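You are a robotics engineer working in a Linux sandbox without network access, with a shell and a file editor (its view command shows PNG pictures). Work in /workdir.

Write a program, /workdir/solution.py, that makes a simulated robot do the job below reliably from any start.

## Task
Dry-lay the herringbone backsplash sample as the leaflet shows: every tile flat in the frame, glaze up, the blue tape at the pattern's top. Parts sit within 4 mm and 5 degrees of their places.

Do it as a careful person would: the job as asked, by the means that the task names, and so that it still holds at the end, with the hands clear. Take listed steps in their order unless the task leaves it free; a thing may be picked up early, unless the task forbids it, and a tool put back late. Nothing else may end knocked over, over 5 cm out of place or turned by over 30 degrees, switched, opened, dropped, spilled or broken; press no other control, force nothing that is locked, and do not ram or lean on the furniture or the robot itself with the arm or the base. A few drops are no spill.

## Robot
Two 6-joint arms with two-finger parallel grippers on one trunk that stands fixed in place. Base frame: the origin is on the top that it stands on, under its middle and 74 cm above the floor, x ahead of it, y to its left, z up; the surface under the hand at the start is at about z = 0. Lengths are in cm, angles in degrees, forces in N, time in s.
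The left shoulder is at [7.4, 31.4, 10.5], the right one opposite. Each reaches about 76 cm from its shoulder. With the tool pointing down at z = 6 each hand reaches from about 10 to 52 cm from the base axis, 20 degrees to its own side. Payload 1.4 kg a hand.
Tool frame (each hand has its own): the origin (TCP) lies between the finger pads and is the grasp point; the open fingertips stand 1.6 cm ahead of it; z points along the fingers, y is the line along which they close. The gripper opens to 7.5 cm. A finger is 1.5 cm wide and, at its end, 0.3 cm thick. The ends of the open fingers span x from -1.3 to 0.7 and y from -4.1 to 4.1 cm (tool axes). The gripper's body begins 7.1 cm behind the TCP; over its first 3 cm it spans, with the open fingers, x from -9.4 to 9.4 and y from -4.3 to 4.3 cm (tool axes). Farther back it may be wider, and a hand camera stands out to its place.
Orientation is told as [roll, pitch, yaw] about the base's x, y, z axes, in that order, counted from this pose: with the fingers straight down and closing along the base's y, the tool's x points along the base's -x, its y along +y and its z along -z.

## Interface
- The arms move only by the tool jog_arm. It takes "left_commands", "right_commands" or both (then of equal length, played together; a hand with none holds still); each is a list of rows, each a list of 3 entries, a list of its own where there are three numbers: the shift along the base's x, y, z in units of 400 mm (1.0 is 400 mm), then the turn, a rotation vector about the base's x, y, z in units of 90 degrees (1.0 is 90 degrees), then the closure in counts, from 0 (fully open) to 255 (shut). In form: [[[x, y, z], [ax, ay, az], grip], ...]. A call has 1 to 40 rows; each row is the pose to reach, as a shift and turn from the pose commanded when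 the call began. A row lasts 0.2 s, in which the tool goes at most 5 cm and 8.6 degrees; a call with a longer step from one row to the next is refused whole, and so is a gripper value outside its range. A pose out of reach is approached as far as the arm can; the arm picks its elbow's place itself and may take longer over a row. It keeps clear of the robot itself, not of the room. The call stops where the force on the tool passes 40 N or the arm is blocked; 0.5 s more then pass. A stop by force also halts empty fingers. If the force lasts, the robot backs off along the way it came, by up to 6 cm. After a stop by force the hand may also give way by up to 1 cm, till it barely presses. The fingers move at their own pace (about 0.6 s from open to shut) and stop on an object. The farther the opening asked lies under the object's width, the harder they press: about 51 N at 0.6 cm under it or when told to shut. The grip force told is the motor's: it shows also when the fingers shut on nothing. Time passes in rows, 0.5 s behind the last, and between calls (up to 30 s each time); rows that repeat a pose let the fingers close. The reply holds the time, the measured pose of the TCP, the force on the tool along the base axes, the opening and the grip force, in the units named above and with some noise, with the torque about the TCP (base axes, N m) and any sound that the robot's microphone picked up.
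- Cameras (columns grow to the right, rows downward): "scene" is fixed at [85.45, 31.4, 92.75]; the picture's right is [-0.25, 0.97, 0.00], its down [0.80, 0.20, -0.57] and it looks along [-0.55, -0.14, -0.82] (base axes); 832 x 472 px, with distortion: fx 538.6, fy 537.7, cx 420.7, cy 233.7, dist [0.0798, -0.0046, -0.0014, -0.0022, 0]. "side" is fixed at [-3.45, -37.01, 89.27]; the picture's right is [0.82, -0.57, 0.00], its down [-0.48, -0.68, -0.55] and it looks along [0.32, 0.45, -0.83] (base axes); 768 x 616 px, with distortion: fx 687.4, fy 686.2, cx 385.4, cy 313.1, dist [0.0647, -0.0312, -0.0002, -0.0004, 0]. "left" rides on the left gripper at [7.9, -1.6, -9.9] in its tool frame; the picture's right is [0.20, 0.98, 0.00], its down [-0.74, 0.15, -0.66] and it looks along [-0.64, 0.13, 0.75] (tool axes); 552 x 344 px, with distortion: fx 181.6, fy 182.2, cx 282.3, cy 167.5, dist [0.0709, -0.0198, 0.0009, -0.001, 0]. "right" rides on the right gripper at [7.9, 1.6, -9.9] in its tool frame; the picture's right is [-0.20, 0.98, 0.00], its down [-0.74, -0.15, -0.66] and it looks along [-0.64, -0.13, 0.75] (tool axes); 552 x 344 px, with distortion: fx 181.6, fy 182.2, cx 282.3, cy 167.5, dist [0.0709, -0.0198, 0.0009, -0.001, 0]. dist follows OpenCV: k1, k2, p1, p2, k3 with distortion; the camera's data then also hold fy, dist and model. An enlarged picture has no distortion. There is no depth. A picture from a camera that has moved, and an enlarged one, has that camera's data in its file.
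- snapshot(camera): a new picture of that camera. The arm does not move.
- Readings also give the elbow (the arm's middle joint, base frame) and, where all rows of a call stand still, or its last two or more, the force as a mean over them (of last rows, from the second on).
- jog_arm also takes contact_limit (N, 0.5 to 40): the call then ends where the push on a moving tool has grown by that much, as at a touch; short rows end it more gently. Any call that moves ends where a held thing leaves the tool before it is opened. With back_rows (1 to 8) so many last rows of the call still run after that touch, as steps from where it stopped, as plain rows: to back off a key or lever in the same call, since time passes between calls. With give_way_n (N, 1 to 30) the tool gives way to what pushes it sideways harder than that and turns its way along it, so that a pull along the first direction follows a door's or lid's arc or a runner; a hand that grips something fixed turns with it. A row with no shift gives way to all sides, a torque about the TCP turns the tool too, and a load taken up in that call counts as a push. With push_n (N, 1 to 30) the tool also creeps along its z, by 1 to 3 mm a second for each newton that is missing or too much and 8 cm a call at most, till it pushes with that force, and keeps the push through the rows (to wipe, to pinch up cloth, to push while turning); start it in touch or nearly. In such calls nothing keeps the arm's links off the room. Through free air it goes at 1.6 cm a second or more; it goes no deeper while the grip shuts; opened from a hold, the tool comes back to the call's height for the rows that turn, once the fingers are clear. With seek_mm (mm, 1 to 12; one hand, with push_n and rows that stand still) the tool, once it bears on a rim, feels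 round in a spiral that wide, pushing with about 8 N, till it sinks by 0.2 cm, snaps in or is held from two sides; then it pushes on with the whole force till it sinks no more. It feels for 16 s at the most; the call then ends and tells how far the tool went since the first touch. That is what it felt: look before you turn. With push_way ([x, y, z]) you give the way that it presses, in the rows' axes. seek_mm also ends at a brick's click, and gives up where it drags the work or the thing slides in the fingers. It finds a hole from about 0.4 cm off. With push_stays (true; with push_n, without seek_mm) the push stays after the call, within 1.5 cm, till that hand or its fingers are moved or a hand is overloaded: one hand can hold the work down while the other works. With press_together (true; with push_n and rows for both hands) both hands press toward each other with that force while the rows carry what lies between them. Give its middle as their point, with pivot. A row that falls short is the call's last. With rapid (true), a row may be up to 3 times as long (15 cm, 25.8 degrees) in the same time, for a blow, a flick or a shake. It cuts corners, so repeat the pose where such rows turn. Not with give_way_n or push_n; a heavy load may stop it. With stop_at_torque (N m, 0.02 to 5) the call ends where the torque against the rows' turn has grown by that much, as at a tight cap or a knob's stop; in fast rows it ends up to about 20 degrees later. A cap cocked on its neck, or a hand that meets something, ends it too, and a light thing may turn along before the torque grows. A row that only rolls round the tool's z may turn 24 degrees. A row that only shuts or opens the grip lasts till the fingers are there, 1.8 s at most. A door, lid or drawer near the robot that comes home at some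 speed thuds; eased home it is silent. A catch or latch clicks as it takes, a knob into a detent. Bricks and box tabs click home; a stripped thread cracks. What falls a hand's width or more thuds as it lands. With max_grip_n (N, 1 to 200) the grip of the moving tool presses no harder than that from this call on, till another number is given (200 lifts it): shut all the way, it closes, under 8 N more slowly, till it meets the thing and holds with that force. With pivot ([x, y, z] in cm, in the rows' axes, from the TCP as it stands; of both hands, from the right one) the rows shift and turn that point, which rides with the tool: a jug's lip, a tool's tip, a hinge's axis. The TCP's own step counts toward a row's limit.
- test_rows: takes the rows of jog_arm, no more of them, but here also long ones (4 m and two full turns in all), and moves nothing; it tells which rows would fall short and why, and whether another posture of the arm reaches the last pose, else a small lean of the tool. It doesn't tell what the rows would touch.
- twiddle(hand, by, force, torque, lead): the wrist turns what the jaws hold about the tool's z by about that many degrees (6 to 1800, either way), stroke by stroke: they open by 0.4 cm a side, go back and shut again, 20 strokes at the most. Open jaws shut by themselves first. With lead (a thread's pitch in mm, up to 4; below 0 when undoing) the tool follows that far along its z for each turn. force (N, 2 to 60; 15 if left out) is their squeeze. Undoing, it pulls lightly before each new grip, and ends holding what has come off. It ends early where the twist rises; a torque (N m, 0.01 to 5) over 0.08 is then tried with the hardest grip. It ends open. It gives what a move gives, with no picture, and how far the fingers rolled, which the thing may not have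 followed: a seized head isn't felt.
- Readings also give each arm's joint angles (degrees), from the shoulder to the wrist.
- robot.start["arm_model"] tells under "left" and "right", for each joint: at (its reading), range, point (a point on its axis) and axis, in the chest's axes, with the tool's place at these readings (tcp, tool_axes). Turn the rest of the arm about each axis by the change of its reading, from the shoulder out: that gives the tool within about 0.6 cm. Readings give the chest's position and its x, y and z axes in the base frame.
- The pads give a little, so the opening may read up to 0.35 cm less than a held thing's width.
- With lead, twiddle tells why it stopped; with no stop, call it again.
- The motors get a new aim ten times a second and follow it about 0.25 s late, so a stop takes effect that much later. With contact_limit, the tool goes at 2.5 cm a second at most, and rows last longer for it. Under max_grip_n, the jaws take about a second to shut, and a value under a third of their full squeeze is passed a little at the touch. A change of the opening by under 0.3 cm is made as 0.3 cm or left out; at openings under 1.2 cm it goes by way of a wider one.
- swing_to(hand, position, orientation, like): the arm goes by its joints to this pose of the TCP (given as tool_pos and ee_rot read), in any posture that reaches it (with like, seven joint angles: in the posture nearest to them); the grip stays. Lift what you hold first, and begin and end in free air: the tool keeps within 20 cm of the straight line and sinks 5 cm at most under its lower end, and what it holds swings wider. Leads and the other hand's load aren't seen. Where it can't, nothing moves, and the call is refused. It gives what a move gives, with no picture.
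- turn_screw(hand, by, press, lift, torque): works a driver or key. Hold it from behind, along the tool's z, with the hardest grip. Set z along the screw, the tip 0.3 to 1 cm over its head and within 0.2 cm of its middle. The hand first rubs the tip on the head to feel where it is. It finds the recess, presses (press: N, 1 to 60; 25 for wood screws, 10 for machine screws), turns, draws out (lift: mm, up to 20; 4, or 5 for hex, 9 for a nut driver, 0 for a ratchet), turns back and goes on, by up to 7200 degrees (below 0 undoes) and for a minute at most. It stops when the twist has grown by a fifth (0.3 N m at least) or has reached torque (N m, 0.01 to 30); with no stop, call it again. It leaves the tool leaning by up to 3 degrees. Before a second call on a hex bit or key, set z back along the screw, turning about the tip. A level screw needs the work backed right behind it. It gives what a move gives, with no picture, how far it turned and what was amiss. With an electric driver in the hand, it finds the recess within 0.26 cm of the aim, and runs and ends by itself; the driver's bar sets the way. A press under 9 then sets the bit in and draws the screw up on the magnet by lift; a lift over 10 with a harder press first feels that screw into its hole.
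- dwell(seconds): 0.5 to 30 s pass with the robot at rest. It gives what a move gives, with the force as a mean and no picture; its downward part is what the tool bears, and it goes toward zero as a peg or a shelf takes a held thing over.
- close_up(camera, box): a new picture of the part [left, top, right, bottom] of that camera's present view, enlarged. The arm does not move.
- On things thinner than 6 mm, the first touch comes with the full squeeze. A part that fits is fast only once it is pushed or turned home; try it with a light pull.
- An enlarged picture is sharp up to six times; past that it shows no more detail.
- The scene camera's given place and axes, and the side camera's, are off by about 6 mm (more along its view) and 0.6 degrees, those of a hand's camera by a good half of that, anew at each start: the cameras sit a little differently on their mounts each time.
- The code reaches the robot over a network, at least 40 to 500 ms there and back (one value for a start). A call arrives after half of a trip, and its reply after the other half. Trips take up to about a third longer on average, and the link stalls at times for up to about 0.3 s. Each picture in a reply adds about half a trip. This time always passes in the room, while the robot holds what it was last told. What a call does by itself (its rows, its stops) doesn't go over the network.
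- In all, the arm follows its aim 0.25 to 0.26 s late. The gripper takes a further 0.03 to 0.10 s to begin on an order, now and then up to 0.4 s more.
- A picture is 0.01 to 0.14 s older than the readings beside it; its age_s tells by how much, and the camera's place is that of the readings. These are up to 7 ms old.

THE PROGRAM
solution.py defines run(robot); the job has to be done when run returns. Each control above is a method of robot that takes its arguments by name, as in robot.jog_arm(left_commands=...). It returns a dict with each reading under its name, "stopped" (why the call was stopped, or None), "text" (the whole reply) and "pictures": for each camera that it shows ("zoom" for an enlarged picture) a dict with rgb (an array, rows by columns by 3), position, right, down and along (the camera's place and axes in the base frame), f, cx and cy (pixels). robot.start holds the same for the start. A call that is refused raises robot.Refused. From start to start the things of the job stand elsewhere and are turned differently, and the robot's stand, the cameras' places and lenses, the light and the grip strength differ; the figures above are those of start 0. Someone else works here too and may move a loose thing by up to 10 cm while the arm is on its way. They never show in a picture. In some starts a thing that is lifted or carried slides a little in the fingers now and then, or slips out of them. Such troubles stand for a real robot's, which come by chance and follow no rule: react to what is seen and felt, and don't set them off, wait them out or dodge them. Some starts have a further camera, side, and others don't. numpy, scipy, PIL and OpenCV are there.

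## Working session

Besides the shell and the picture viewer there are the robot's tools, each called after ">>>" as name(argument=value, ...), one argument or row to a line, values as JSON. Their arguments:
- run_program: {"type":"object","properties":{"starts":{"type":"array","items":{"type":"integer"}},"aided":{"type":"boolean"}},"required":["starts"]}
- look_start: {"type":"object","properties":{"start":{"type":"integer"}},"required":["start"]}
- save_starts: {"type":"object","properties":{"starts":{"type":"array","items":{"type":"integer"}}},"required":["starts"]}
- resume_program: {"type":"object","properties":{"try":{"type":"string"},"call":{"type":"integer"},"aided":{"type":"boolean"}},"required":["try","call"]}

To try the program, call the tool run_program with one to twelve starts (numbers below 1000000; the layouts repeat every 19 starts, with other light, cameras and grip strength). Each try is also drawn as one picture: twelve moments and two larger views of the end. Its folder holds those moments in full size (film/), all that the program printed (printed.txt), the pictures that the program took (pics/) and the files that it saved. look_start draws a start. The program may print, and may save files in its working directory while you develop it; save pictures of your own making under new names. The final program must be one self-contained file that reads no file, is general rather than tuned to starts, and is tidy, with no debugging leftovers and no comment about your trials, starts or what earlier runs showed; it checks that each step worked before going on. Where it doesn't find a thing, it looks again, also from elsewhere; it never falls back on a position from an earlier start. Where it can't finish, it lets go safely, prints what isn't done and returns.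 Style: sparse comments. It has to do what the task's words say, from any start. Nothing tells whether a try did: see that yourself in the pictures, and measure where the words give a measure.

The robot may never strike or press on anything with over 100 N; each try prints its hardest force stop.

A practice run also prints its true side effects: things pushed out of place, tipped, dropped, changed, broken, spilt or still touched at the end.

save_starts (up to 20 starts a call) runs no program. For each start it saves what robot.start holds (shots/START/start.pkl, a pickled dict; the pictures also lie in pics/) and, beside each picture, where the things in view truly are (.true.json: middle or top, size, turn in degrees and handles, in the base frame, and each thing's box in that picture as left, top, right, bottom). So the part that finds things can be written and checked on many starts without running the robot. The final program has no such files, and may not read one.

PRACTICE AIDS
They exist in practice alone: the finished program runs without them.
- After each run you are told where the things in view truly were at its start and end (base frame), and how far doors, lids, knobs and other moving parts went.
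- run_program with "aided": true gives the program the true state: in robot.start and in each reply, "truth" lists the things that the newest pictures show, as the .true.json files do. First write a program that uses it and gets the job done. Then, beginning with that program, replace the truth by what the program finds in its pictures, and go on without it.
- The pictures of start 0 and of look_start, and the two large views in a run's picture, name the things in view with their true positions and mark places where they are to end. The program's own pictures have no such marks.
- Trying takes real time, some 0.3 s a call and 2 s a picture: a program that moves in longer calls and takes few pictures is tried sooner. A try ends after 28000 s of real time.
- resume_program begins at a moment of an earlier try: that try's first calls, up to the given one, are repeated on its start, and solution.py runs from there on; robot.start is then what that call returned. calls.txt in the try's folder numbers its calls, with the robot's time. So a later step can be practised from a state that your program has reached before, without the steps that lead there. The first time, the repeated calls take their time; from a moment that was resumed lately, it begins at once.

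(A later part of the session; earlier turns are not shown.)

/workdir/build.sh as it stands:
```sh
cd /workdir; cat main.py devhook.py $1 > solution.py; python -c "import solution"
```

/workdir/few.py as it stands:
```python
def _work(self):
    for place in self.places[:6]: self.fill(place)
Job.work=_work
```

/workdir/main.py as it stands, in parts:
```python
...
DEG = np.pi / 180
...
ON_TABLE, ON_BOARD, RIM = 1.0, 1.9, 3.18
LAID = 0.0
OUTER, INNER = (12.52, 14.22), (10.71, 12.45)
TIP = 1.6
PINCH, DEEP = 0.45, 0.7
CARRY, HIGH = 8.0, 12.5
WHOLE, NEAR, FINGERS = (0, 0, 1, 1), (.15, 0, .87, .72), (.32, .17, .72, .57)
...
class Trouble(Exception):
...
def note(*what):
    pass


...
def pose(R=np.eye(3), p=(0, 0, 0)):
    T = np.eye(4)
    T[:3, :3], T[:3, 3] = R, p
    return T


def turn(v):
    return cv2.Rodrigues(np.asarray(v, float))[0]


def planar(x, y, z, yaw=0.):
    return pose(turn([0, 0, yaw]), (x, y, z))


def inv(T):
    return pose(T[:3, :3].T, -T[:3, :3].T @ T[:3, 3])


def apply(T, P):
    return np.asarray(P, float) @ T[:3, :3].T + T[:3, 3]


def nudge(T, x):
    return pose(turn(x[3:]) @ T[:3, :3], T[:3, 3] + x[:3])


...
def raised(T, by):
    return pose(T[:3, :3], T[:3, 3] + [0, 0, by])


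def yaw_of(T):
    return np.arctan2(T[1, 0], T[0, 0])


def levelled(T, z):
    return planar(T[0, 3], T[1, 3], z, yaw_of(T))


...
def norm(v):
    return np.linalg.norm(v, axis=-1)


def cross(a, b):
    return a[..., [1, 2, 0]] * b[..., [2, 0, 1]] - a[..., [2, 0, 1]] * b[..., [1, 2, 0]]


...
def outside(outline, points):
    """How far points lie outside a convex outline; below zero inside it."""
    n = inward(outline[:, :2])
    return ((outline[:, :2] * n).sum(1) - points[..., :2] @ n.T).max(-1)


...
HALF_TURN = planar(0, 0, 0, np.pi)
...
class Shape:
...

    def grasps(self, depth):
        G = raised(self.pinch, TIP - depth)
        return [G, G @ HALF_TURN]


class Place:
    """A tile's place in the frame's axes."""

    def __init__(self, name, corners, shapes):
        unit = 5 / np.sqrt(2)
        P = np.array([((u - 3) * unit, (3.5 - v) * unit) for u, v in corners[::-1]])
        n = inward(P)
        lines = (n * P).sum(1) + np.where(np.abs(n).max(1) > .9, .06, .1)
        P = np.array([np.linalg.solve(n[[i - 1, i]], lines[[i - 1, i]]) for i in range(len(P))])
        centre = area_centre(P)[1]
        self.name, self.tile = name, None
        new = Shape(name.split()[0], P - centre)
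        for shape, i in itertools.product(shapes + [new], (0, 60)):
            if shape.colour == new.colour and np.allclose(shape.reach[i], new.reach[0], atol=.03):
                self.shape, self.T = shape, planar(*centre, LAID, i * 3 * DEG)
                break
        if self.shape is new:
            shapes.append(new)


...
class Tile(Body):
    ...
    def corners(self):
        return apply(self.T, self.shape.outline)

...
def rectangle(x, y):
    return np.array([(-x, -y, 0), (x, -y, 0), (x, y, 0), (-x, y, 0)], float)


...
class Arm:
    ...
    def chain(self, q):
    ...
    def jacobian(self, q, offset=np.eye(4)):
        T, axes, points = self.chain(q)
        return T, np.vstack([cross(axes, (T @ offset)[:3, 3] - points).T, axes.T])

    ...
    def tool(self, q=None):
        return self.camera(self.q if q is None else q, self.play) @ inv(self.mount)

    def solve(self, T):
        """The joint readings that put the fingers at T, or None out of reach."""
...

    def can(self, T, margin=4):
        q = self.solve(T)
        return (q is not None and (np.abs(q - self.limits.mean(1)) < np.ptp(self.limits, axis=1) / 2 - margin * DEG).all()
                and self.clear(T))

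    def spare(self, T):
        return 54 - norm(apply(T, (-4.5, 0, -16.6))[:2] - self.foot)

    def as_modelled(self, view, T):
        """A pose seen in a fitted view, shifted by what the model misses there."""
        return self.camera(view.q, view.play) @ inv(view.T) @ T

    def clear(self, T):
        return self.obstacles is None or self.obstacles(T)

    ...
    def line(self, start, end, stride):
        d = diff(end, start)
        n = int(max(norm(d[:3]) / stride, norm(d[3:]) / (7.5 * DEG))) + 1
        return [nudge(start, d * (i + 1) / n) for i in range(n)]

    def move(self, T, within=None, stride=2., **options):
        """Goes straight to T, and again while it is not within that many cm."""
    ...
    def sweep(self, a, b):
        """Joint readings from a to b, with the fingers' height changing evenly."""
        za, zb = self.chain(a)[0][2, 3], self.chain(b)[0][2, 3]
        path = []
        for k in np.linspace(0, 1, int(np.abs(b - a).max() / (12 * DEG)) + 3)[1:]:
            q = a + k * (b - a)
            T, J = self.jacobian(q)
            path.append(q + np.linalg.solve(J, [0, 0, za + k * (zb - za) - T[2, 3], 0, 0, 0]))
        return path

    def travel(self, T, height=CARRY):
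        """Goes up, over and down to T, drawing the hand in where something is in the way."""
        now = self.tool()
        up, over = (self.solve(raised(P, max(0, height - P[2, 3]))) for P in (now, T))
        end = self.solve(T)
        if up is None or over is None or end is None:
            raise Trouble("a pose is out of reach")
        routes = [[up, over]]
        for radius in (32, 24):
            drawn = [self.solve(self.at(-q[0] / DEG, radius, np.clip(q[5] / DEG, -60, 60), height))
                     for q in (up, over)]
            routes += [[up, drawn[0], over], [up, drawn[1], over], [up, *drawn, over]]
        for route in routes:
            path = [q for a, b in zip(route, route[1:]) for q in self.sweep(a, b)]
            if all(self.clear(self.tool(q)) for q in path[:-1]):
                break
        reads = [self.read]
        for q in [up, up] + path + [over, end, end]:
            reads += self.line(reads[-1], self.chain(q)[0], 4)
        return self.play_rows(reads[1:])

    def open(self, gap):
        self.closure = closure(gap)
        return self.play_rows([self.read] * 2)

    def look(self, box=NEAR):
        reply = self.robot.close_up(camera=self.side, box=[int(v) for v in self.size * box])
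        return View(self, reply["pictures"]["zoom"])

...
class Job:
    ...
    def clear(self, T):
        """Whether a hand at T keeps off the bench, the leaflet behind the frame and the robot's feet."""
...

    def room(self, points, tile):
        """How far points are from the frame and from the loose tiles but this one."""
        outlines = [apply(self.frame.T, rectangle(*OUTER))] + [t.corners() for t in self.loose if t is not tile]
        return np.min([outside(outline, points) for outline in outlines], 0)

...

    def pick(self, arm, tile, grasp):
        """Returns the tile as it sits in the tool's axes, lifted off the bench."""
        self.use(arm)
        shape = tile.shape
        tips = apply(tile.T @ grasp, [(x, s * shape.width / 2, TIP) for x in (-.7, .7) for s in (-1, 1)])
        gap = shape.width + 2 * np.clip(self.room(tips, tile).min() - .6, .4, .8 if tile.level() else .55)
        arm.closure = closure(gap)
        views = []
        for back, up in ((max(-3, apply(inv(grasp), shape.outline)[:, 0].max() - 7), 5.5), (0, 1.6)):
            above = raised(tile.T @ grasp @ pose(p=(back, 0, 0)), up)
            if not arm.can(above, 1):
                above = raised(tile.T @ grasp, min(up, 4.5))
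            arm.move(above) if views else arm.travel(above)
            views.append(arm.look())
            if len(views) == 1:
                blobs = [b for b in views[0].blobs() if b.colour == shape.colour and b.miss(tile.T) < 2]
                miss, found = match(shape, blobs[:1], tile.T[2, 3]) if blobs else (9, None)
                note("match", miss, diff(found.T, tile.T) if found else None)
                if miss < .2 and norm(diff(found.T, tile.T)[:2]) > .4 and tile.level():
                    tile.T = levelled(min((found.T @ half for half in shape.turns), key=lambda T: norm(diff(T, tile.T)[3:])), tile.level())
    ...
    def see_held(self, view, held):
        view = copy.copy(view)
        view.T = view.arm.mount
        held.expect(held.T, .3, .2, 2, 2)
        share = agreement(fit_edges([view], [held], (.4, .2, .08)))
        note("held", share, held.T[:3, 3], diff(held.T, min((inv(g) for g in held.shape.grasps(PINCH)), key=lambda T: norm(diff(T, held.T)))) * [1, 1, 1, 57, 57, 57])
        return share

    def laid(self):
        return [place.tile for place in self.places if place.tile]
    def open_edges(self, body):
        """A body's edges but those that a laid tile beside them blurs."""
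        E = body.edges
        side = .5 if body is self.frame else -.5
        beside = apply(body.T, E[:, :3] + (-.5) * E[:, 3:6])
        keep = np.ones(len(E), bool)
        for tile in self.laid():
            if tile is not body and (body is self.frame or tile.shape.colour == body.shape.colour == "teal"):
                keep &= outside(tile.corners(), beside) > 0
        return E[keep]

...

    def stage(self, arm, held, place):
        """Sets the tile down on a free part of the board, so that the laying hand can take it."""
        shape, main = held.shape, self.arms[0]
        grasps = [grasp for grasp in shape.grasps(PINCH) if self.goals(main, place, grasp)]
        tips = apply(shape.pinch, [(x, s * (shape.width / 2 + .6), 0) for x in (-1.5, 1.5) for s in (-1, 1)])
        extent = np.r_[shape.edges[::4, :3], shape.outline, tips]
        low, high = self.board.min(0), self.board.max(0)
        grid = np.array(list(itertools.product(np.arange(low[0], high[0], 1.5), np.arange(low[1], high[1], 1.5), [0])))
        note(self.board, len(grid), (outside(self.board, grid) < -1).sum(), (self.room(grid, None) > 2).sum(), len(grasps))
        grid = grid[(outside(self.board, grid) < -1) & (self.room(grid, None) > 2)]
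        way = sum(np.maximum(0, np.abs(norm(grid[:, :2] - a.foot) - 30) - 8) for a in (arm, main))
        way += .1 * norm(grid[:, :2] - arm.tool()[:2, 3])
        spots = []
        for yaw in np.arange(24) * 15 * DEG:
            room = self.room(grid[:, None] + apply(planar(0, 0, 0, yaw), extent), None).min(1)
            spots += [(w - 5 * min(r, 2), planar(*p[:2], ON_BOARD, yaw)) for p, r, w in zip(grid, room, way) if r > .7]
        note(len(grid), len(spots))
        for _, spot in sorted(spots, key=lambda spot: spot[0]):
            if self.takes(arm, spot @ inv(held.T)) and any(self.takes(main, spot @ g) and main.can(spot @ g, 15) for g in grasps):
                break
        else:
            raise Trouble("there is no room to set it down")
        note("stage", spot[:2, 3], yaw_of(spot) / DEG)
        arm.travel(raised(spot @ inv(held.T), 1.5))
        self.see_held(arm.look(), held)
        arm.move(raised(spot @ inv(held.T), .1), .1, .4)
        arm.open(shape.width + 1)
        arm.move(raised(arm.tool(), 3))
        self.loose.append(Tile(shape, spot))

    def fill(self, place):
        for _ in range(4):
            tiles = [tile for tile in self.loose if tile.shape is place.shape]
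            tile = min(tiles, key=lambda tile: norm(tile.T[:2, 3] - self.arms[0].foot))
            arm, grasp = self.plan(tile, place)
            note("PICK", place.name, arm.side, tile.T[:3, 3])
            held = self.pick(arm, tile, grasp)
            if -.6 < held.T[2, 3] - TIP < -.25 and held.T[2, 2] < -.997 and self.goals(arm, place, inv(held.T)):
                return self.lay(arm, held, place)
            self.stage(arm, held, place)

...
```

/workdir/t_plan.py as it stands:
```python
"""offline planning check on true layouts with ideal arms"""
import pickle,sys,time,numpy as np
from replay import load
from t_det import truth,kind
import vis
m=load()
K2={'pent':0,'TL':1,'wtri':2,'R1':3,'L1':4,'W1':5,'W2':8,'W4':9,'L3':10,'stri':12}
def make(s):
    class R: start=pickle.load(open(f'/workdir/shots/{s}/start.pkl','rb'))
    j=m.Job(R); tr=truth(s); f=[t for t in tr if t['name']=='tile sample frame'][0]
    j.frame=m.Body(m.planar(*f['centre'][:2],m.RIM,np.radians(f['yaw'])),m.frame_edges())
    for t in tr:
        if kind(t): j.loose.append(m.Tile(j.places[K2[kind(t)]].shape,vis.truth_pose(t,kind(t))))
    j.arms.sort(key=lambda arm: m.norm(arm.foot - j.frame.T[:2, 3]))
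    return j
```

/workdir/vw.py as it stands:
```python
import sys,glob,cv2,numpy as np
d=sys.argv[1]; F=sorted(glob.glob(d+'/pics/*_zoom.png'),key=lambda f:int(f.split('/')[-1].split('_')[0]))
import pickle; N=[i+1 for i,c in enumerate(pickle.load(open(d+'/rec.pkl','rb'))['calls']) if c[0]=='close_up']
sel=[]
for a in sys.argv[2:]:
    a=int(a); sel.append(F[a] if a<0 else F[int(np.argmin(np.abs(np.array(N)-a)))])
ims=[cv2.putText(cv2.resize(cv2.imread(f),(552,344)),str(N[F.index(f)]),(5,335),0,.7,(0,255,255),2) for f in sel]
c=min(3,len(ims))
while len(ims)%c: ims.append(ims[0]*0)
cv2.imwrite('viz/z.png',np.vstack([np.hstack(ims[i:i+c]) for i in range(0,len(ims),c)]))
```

```bash
cd /workdir
python - <<'E'
s=open('main.py').read()
def rep(a,b):
    global s
    assert s.count(a)==1,(a,s.count(a)); s=s.replace(a,b)
def between(a,b,new):
    global s
    i=s.index(a); j=s.index(b,i); s=s[:i]+new+s[j:]
between("    def grasps(self, depth):","class Place",'''    def grasps(self, depth, pitch=0, roll=0):
        """Tool poses in the tile's axes; pitch turns the fingers about their closing line."""
        lean = pose(turn([0, -pitch * DEG, 0]) @ turn([roll * DEG, 0, 0])) @ pose(p=(0, 0, -TIP))
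        return [raised(self.pinch @ half, .3 * np.sin(pitch * DEG) - depth) @ lean for half in (pose(), HALF_TURN)]


''')
between("    def can(self, T, margin=4):","    def as_modelled",'''    def can(self, T, margin=3):
        q = self.solve(T)
        if q is None or q[2] < 14 * DEG:
            return False
        return (np.minimum(q - self.limits[:, 0], self.limits[:, 1] - q) > margin * DEG).all() and self.clear(T)

    def eased(self, T):
        """T, leant outward as far as the reach demands."""
        out = np.r_[T[:2, 3] - self.foot, 0]
        axis = cross(out / norm(out), np.array([0, 0, 1.]))
        for lean in range(0, 30, 2):
            leant = nudge(T, np.r_[0, 0, 0, axis * lean * DEG])
            q = self.solve(leant)
            if q is not None and q[2] > 14 * DEG and q[3] < self.limits[3, 1] - 2 * DEG:
                return leant
        raise Trouble("a pose is out of reach")

''')
rep('''        up, over = (self.solve(raised(P, max(0, height - P[2, 3]))) for P in (now, T))
        end = self.solve(T)
        if up is None or over is None or end is None:
            raise Trouble("a pose is out of reach")
''','''        up, over = (self.solve(self.eased(raised(P, max(0, height - P[2, 3])))) for P in (now, T))
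        end = self.solve(self.eased(T))
''')
rep('''        q = self.solve(T)
        if q is None:
            raise Trouble("a pose is out of reach")
        goal = self.chain(q)[0]
''','''        goal = self.chain(self.solve(self.eased(T)))[0]
''')
rep('''            q = a + k * (b - a)
            T, J = self.jacobian(q)
            path.append(q + np.linalg.solve(J, [0, 0, za + k * (zb - za) - T[2, 3], 0, 0, 0]))
''','''            T = self.tool(a + k * (b - a))
            path.append(self.solve(self.eased(raised(T, za + k * (zb - za) - T[2, 3]))))
''')
rep("za, zb = self.chain(a)[0][2, 3], self.chain(b)[0][2, 3]","za, zb = self.tool(a)[2, 3], self.tool(b)[2, 3]")
rep("CARRY, HIGH = 8.0, 12.5","CARRY, HIGH = 7.6, 12.5")
between("    def room(self, points, tile):","    def pick(self",'''    def room(self, points, tile=None):
        """How far points are from the frame's rim and from all tiles but this one."""
        outer, inner = (apply(self.frame.T, rectangle(*size)) for size in (OUTER, INNER))
        rim = np.maximum(outside(outer, points), -outside(inner, points))
        return np.min([rim] + [outside(t.corners(), points) for t in self.loose + self.laid() if t is not tile], 0)

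    def goals(self, arm, place, grasp):
        """The poses of the tile in its place that the arm reaches with this grasp."""
        poses = [self.frame.T @ place.T @ half for half in place.shape.turns]
        return [T for T in poses if arm.can(T @ grasp, 6) and arm.can(raised(T @ grasp, 1.6))]

    def takes(self, arm, T, margin=3):
        return arm.can(T, margin) and arm.can(raised(T, 1.1))

    def laying_grasps(self, place):
        return [(pitch, grasp) for pitch in (0, 5, 10) for grasp in place.shape.grasps(PINCH, pitch)
                if self.goals(self.arms[0], place, grasp)]

    def plan(self, tile, place):
        """An arm and a grasp that lays the tile, else one that at least lifts it."""
        for _, grasp in self.laying_grasps(place):
            if self.takes(self.arms[0], tile.T @ grasp):
                return self.arms[0], grasp
        leans = sorted(itertools.product((0, 8, 16, 24, 32), (0, 3, -3, 6, -6)), key=lambda a: a[0] + 4 * abs(a[1]))
        for (pitch, roll), arm in itertools.product(leans, self.arms):
            for grasp in tile.shape.grasps(DEEP - abs(roll) / 60, pitch, roll):
                if self.takes(arm, tile.T @ grasp):
                    return arm, grasp
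        raise Trouble("neither hand reaches it")

''')
rep('''            if not arm.can(above, 1):
                above''','''            if not arm.can(arm.eased(above), 1):
                above''')
between("    def stage(self, arm","    def fill(self",'''    def free_spots(self, shape, arms):
        """Poses on the board or the frame's floor where a tile leaves room for the fingers, best first."""
        tips = apply(shape.pinch, [(x, s * (shape.width / 2 + .6), 0) for x in (-1.5, 1.5) for s in (-1, 1)])
        extent = np.r_[shape.edges[::4, :3], shape.outline, tips]
        low, high = self.board.min(0), self.board.max(0)
        grid = np.array(list(itertools.product(np.arange(low[0], high[0], 2), np.arange(low[1], high[1], 2), [0])))
        grid = grid[(outside(self.board, grid) < -1) & (self.room(grid) > 2)]
        inside = outside(apply(self.frame.T, rectangle(*INNER)), grid) < 0
        grid[:, 2] = np.where(inside, RIM + LAID, ON_BOARD)
        cost = sum(np.maximum(0, np.abs(norm(grid[:, :2] - arm.foot) - 30) - 10) for arm in arms)
        cost += .1 * norm(grid[:, :2] - arms[0].tool()[:2, 3]) + 6 * inside
        spots = []
        for yaw in np.arange(18) * 20 * DEG:
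            room = self.room(grid[:, None] + apply(planar(0, 0, 0, yaw), extent)).min(1)
            spots += [(c - 4 * min(r, 2), planar(*p, yaw)) for p, r, c in zip(grid, room, cost) if r > .7]
        return [spot for _, spot in sorted(spots, key=lambda spot: spot[0])]

    def stage(self, arm, held, place):
        """Sets the tile down so that the laying hand can take it."""
        shape, main = held.shape, self.arms[0]
        grasps = self.laying_grasps(place)
        grasps = [grasp for pitch, grasp in grasps if pitch == grasps[0][0]]
        spot = next((spot for spot in self.free_spots(shape, [arm, main])[:1500]
                     if any(self.takes(main, spot @ grasp, 10) for grasp in grasps) and self.takes(arm, spot @ inv(held.T))), None)
        if spot is None:
            raise Trouble("there is no room to set it down")
        note("stage", spot[:3, 3], yaw_of(spot) / DEG)
        arm.travel(raised(spot @ inv(held.T), 1.5))
        self.see_held(arm.look(), held)
        arm.move(raised(spot @ inv(held.T), .15), .15, .4)
        arm.open(shape.width + 1)
        arm.move(raised(arm.tool(), 3))
        self.loose.append(Tile(shape, spot))

''')
rep('''            if -.6 < held.T[2, 3] - TIP < -.25 and held.T[2, 2] < -.997 and self.goals(arm, place, inv(held.T)):''','''            if arm is self.arms[0] and .25 < -apply(inv(held.T), (0, 0, TIP))[2] < .58 and self.goals(arm, place, inv(held.T)):''')
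rep('''        side = .5 if body is self.frame else -.5
''','')
rep("E[:, :3] + (-.5) * E[:, 3:6]","E[:, :3] - .5 * E[:, 3:6]")
between('''        note("held", share''','''        return share

    def laid''','''        g = inv(held.shape.pinch) @ inv(held.T) @ pose(p=(0, 0, TIP))
        note("held", share, "tip", g[:3, 3], "rpy", Rotation.from_matrix(g[:3, :3]).as_euler("xyz", degrees=True))
''')
open('main.py','w').write(s)
E
cat > t_reach.py <<'E'
from t_plan import *
import sys
D=m.DEG
for s in map(int,sys.argv[1:]):
    j=make(s); j.bench=m.levelled(j.frame.T,0); t0=time.time()
    for t in j.loose: t.T=m.levelled(t.T,1.9 if t.T[2,3]>1.2 else 1.0)
    j.board=m.cv2.convexHull(np.vstack([m.apply(j.frame.T,m.rectangle(*m.OUTER))[:,:2]]+[t.T[:2,3] for t in j.loose if t.T[2,3]>1.5]).astype(np.float32))[:,0]
    for a in j.arms: a.obstacles=j.clear
    out=[]
    for p in j.places:
        t=min([t for t in j.loose if t.shape is p.shape],key=lambda tile: m.norm(tile.T[:2, 3] - j.arms[0].foot)); w=''
        try:
            a,g=j.plan(t,p); j.loose.remove(t)
            if a is j.arms[0] and -m.apply(g,(0,0,1.6))[2]<.46: w='.'
            else:
                e=m.Rotation.from_matrix((m.inv(p.shape.pinch)@g)[:3,:3]).as_euler('xyz',degrees=True)
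                w=('M' if a is j.arms[0] else 'H')+f"{-e[1]:.0f}"+(f"r{e[0]:.0f}" if abs(e[0])>1 else '')
                G=j.laying_grasps(p); G=[x for q,x in G if q==G[0][0]]
                k=next(((i,spot) for i,spot in enumerate(j.free_spots(p.shape,[a,j.arms[0]])) if any(j.takes(j.arms[0],spot@x,10) for x in G) and j.takes(a,spot@g)),None)
                w+='NOSPOT' if k is None else ('f' if k[1][2,3]>2.5 else 'b')+(str(k[0]) if k[0]>100 else '')
        except m.Trouble as e: w='UNREACH'+str(t.T[:2,3].round()); j.loose.remove(t)
        p.tile=m.Tile(p.shape,j.frame.T@p.T); out.append(w)
    print(s,*out,f'{time.time()-t0:.0f}s')
E
python t_reach.py 0 1 2 3 4 5 6 7 8 > a.txt & python t_reach.py 9 10 11 12 13 14 15 16 17 18 > b.txt; wait; cat a.txt b.txt; sh build.sh few.py
```

```text
0 H-0b H-0b . . . . H-0b . . . . . . . 1s
1 H-0f M16b M-0b H8f . . H-0f H-0b . . . . . H-0b 2s
2 H-0f . M-0b . M-0b . H-0f . . . M-0b . M-0b . 2s
3 H-0f M8b . H8f . . H-0f H-0b . . . . . H-0b 2s
4 M8b . H-0b . . M-0b . . . M-0b . . H-0b H-0b 1s
5 H-0b M16b . H8b M-0b . H-0b H-0b . . . . . H-0b 2s
6 . . . . . M-0b . . . M-0b . . H-0b H-0b 1s
7 H-0f M8b M-0b H8f . . H8f H-0b . . . . . H-0b 2s
8 H-0f . . . . . H8f . . . . . . H-0b 1s
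9 . . H-0b . . M-0b M-0r3b . . M-0b . . H-0b H16b 2s
10 H-0b . . . M-0b . H-0b . . . M-0b . . M8b 2s
11 H-0f M8b . H8f . . H-0f H-0b217 . . . . . H-0b 3s
12 M16b . H-0b . . M-0b M-0r3b . . M-0b . . H-0b H-0b 2s
13 . . . . . M-0b M-0r-3b . . M-0b . . H-0b H-0r3b 1s
14 H-0b . . H8b M-0b . H-0b H-0b . . . . . H-0b 2s
15 H-0f H-0f . H8f . . H24f H-0b . . . . . M16b 3s
16 H-0f M-0b . H8f . . H-0f H-0b . . . . . M-0r-3b 2s
17 H-0f M-0r6b . H8f . . H-0f . . . . . . H-0b 2s
18 M8b . H-0b . . M-0b . . . M-0b . . H-0b H-0r6b 2s
```

>>> run_program(
  starts=[8],
)

```text
start 8: the program ran to its end; ended at 218 s after 142 calls; force stops 0; side effects: tile piece1 is still touched; picture: runs/011_start8/film.png
truly, at the start (base frame, cm): tile sample frame middle [31.9, 15.8, 2.1], turned -91.0 degrees; white triangle tile middle [25.8, 52.0, 1.4], turned -17.0 degrees; teal triangle tile middle [49.5, 52.0, 1.4], turned 53.0 degrees; teal cut tile middle [35.1, -25.3, 1.4], turned 141.0 degrees; white cut tile middle [36.4, 38.8, 1.4], turned -91.0 degrees; teal cut tile middle [35.5, -6.2, 1.4], turned -91.0 degrees; teal cut tile middle [43.5, -3.9, 1.4], turned -91.0 degrees; white whole tile middle [28.4, 39.1, 1.4], turned -91.0 degrees; teal cut tile middle [20.4, 37.9, 1.4], turned -91.0 degrees; teal cut tile middle [47.6, -14.5, 1.4], turned -175.0 degrees; white whole tile middle [27.5, -7.4, 1.4], turned -91.0 degrees; teal cut tile middle [19.5, -5.3, 1.4], turned -91.0 degrees; white cut tile middle [44.4, 36.2, 1.4], turned -91.0 degrees; teal triangle tile middle [22.1, -24.1, 1.4], turned -173.0 degrees; teal triangle tile middle [35.6, 55.2, 1.4], turned 156.0 degrees; tile parts board middle [31.9, 15.8, 0.5], turned -91.0 degrees
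truly, at the end (base frame, cm): tile sample frame middle [31.9, 15.8, 2.1], turned -91.0 degrees; white triangle tile middle [25.8, 52.0, 1.4], turned -17.0 degrees; teal triangle tile middle [43.0, 24.4, 3.2], turned -51.0 degrees; teal cut tile middle [41.0, 6.3, 3.0], turned -46.0 degrees; white cut tile middle [36.4, 38.8, 1.4], turned -91.0 degrees; teal cut tile middle [35.5, -6.2, 1.4], turned -91.0 degrees; teal cut tile middle [43.5, -3.9, 1.4], turned -91.0 degrees; white whole tile middle [28.4, 39.1, 1.4], turned -91.0 degrees; teal cut tile middle [20.4, 37.9, 1.4], turned -91.0 degrees; teal cut tile middle [47.6, -14.5, 1.4], turned -175.0 degrees; white whole tile middle [27.5, -7.4, 1.4], turned -91.0 degrees; teal cut tile middle [19.5, -5.3, 1.4], turned -91.0 degrees; white cut tile middle [44.4, 36.2, 1.4], turned -91.0 degrees; teal triangle tile middle [22.1, -24.1, 1.4], turned -173.0 degrees; teal triangle tile middle [35.6, 55.2, 1.4], turned 156.0 degrees; tile parts board middle [31.9, 15.8, 0.5], turned -91.0 degrees
~~^^^^^^^
  File "solution.py", line 1050, in fill
    return self.lay(arm, held, place)
           ~~~~~~~~^^^^^^^^^^^^^^^^^^
  File "solution.py", line 992, in lay
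    error, T = self.steer(arm, held, goal)
               ~~~~~~~~~~^^^^^^^^^^^^^^^^^
  File "solution.py", line 980, in steer
    raise Trouble("the tile has slid in the fingers")
<run_path>.Trouble: the tile has slid in the fingers
```

```bash
cd /workdir && sed -n '9,/Traceback/p' runs/011_start8/log.txt | cut -c1-170; python vw.py runs/011_start8 105 107 111 -3 -2 -1
```

```text
64 PICK teal top right corner right [ 35.07 -26.12   1.89]
67 match 0.04 [ 0.07 -0.14 -0.31  0.    0.    0.01]
67 settle 1.0 None [ 35.12 -26.19   1.99] [ 0.06 -0.06  0.1   0.04  0.05 -0.01]
69 settle 1.0 1.9 [ 35.08 -26.12   1.88] [-0.05  0.07 -0.1  -0.04 -0.05  0.01]
76 grip right 4.74 4.8 53.9 depth -0.69
77 held 1.0 tip [-0.05 -0.    0.67] rpy [ -0.2   -0.76 179.47]
78 stage [25.34  9.88  3.18] -100.0
81 held 1.0 tip [-0.03 -0.    0.7 ] rpy [ -0.53  -1.14 179.23]
86 PICK teal top right corner left [25.34  9.88  3.18]
90 match 0.07 [ 0.08  0.17 -0.11 -0.01 -0.05  0.03]
90 settle 1.0 None [25.31 10.13  3.57] [-0.02  0.25  0.39  0.04 -0.    0.02]
92 settle 1.0 None [25.27 10.14  3.57] [-0.04  0.01 -0.   -0.01  0.   -0.  ]
101 grip left 4.74 4.8 54.1 depth -0.45
102 held 1.0 tip [-0.    0.01  0.43] rpy [-0.43  0.41  0.  ]
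105 held 0.95 tip [-0.    0.01  0.41] rpy [-0.4   0.43  0.06]
105 locate 1.0 1.0 124 [ 0.12  0.08 -0.02  0.04  0.01  0.27]
105 steer [0.02 0.24 2.14 0.26 0.36 0.33] 0.26
107 held 0.95 tip [-0.01  0.01  0.43] rpy [-0.35  0.37  0.05]
107 locate 1.0 1.0 120 [ 0.05 -0.03 -0.03  0.09  0.12  0.11]
107 steer [-0.04 -0.07  1.39 -0.06 -0.07  0.13] 0.09
109 held 0.95 tip [-0.01  0.01  0.43] rpy [-0.29  0.35  0.1 ]
109 locate 1.0 1.0 120 [ 0.05 -0.03 -0.01  0.04  0.05  0.04]
109 steer [-0.04 -0.07  1.39 -0.01 -0.1   0.12] 0.09
111 held 0.95 tip [-0.01  0.01  0.43] rpy [-0.33  0.38  0.09]
111 locate 1.0 1.0 121 [ 0.06 -0.03 -0.02  0.01  0.04  0.07]
111 steer [-0.03 -0.06  1.41 -0.03 -0.08 -0.18] 0.07
113 held 0.95 tip [-0.01  0.01  0.44] rpy [-0.38  0.31  0.07]
113 locate 1.0 1.0 121 [ 0.06 -0.03 -0.02 -0.    0.03  0.07]
113 steer [ 0.   -0.07  1.47 -0.07 -0.06 -0.21] 0.09
116 held 0.93 tip [-0.    0.01  0.43] rpy [-0.31  0.39  0.07]
116 locate 1.0 1.0 119 [ 0.04 -0.03  0.01 -0.01  0.02  0.06]
116 steer [-0.05 -0.03  0.63  0.02 -0.03  0.07] 0.06
119 locate 1.0 1.0 209 [ 0.06 -0.05 -0.04  0.    0.05  0.03]
119 LAID teal top right corner 1.0 [-0.08 -0.02  0.43  1.69  0.3   0.08]
119 PICK teal top left corner left [50.27 51.4   1.89]
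122 match 0.04 [ 0.17  0.16 -0.45  0.04  0.02  0.  ]
122 settle 1.0 1.9 [50.36 51.4   1.9 ] [ 0.09  0.    0.01  0.   -0.   -0.  ]
124 settle 1.0 1.9 [50.34 51.39  1.89] [-0.01 -0.02 -0.    0.    0.   -0.  ]
132 grip left 3.42 3.57 53.5 depth -0.4
133 held 1.0 tip [-0.08 -0.02  0.41] rpy [ 0.52 -9.46 -0.04]
136 held 1.0 tip [-0.13 -0.04  0.44] rpy [ 0.59 -9.29  0.37]
136 locate 0.84 0.89 180 [ 0.03  0.06  0.05  0.   -0.08 -0.07]
136 steer [ 0.08  0.09  2.28  0.04 -0.37  0.47] 0.15
138 held 0.75 tip [-0.24 -0.21  0.89] rpy [ 2.27 -5.82  2.47]
138 locate 0.81 0.87 165 [ 0.06  0.04 -0.04 -0.02 -0.05 -0.02]
138 steer [-0.03  0.22  1.76 -1.63 -3.44  2.53] 0.32
140 held 0.6 tip [-0.32 -0.41  1.37] rpy [ 4.03 -2.64  4.47]
140 locate 0.8 0.87 149 [ 0.06  0.08 -0.04 -0.11 -0.09 -0.04]
140 steer [ 0.13  0.18  1.82 -1.55 -3.64  1.96] 0.33
142 held 0.58 tip [-0.4  -0.3   1.36] rpy [ 4.11 -2.37  3.3 ]
Traceback (most recent call last):
```

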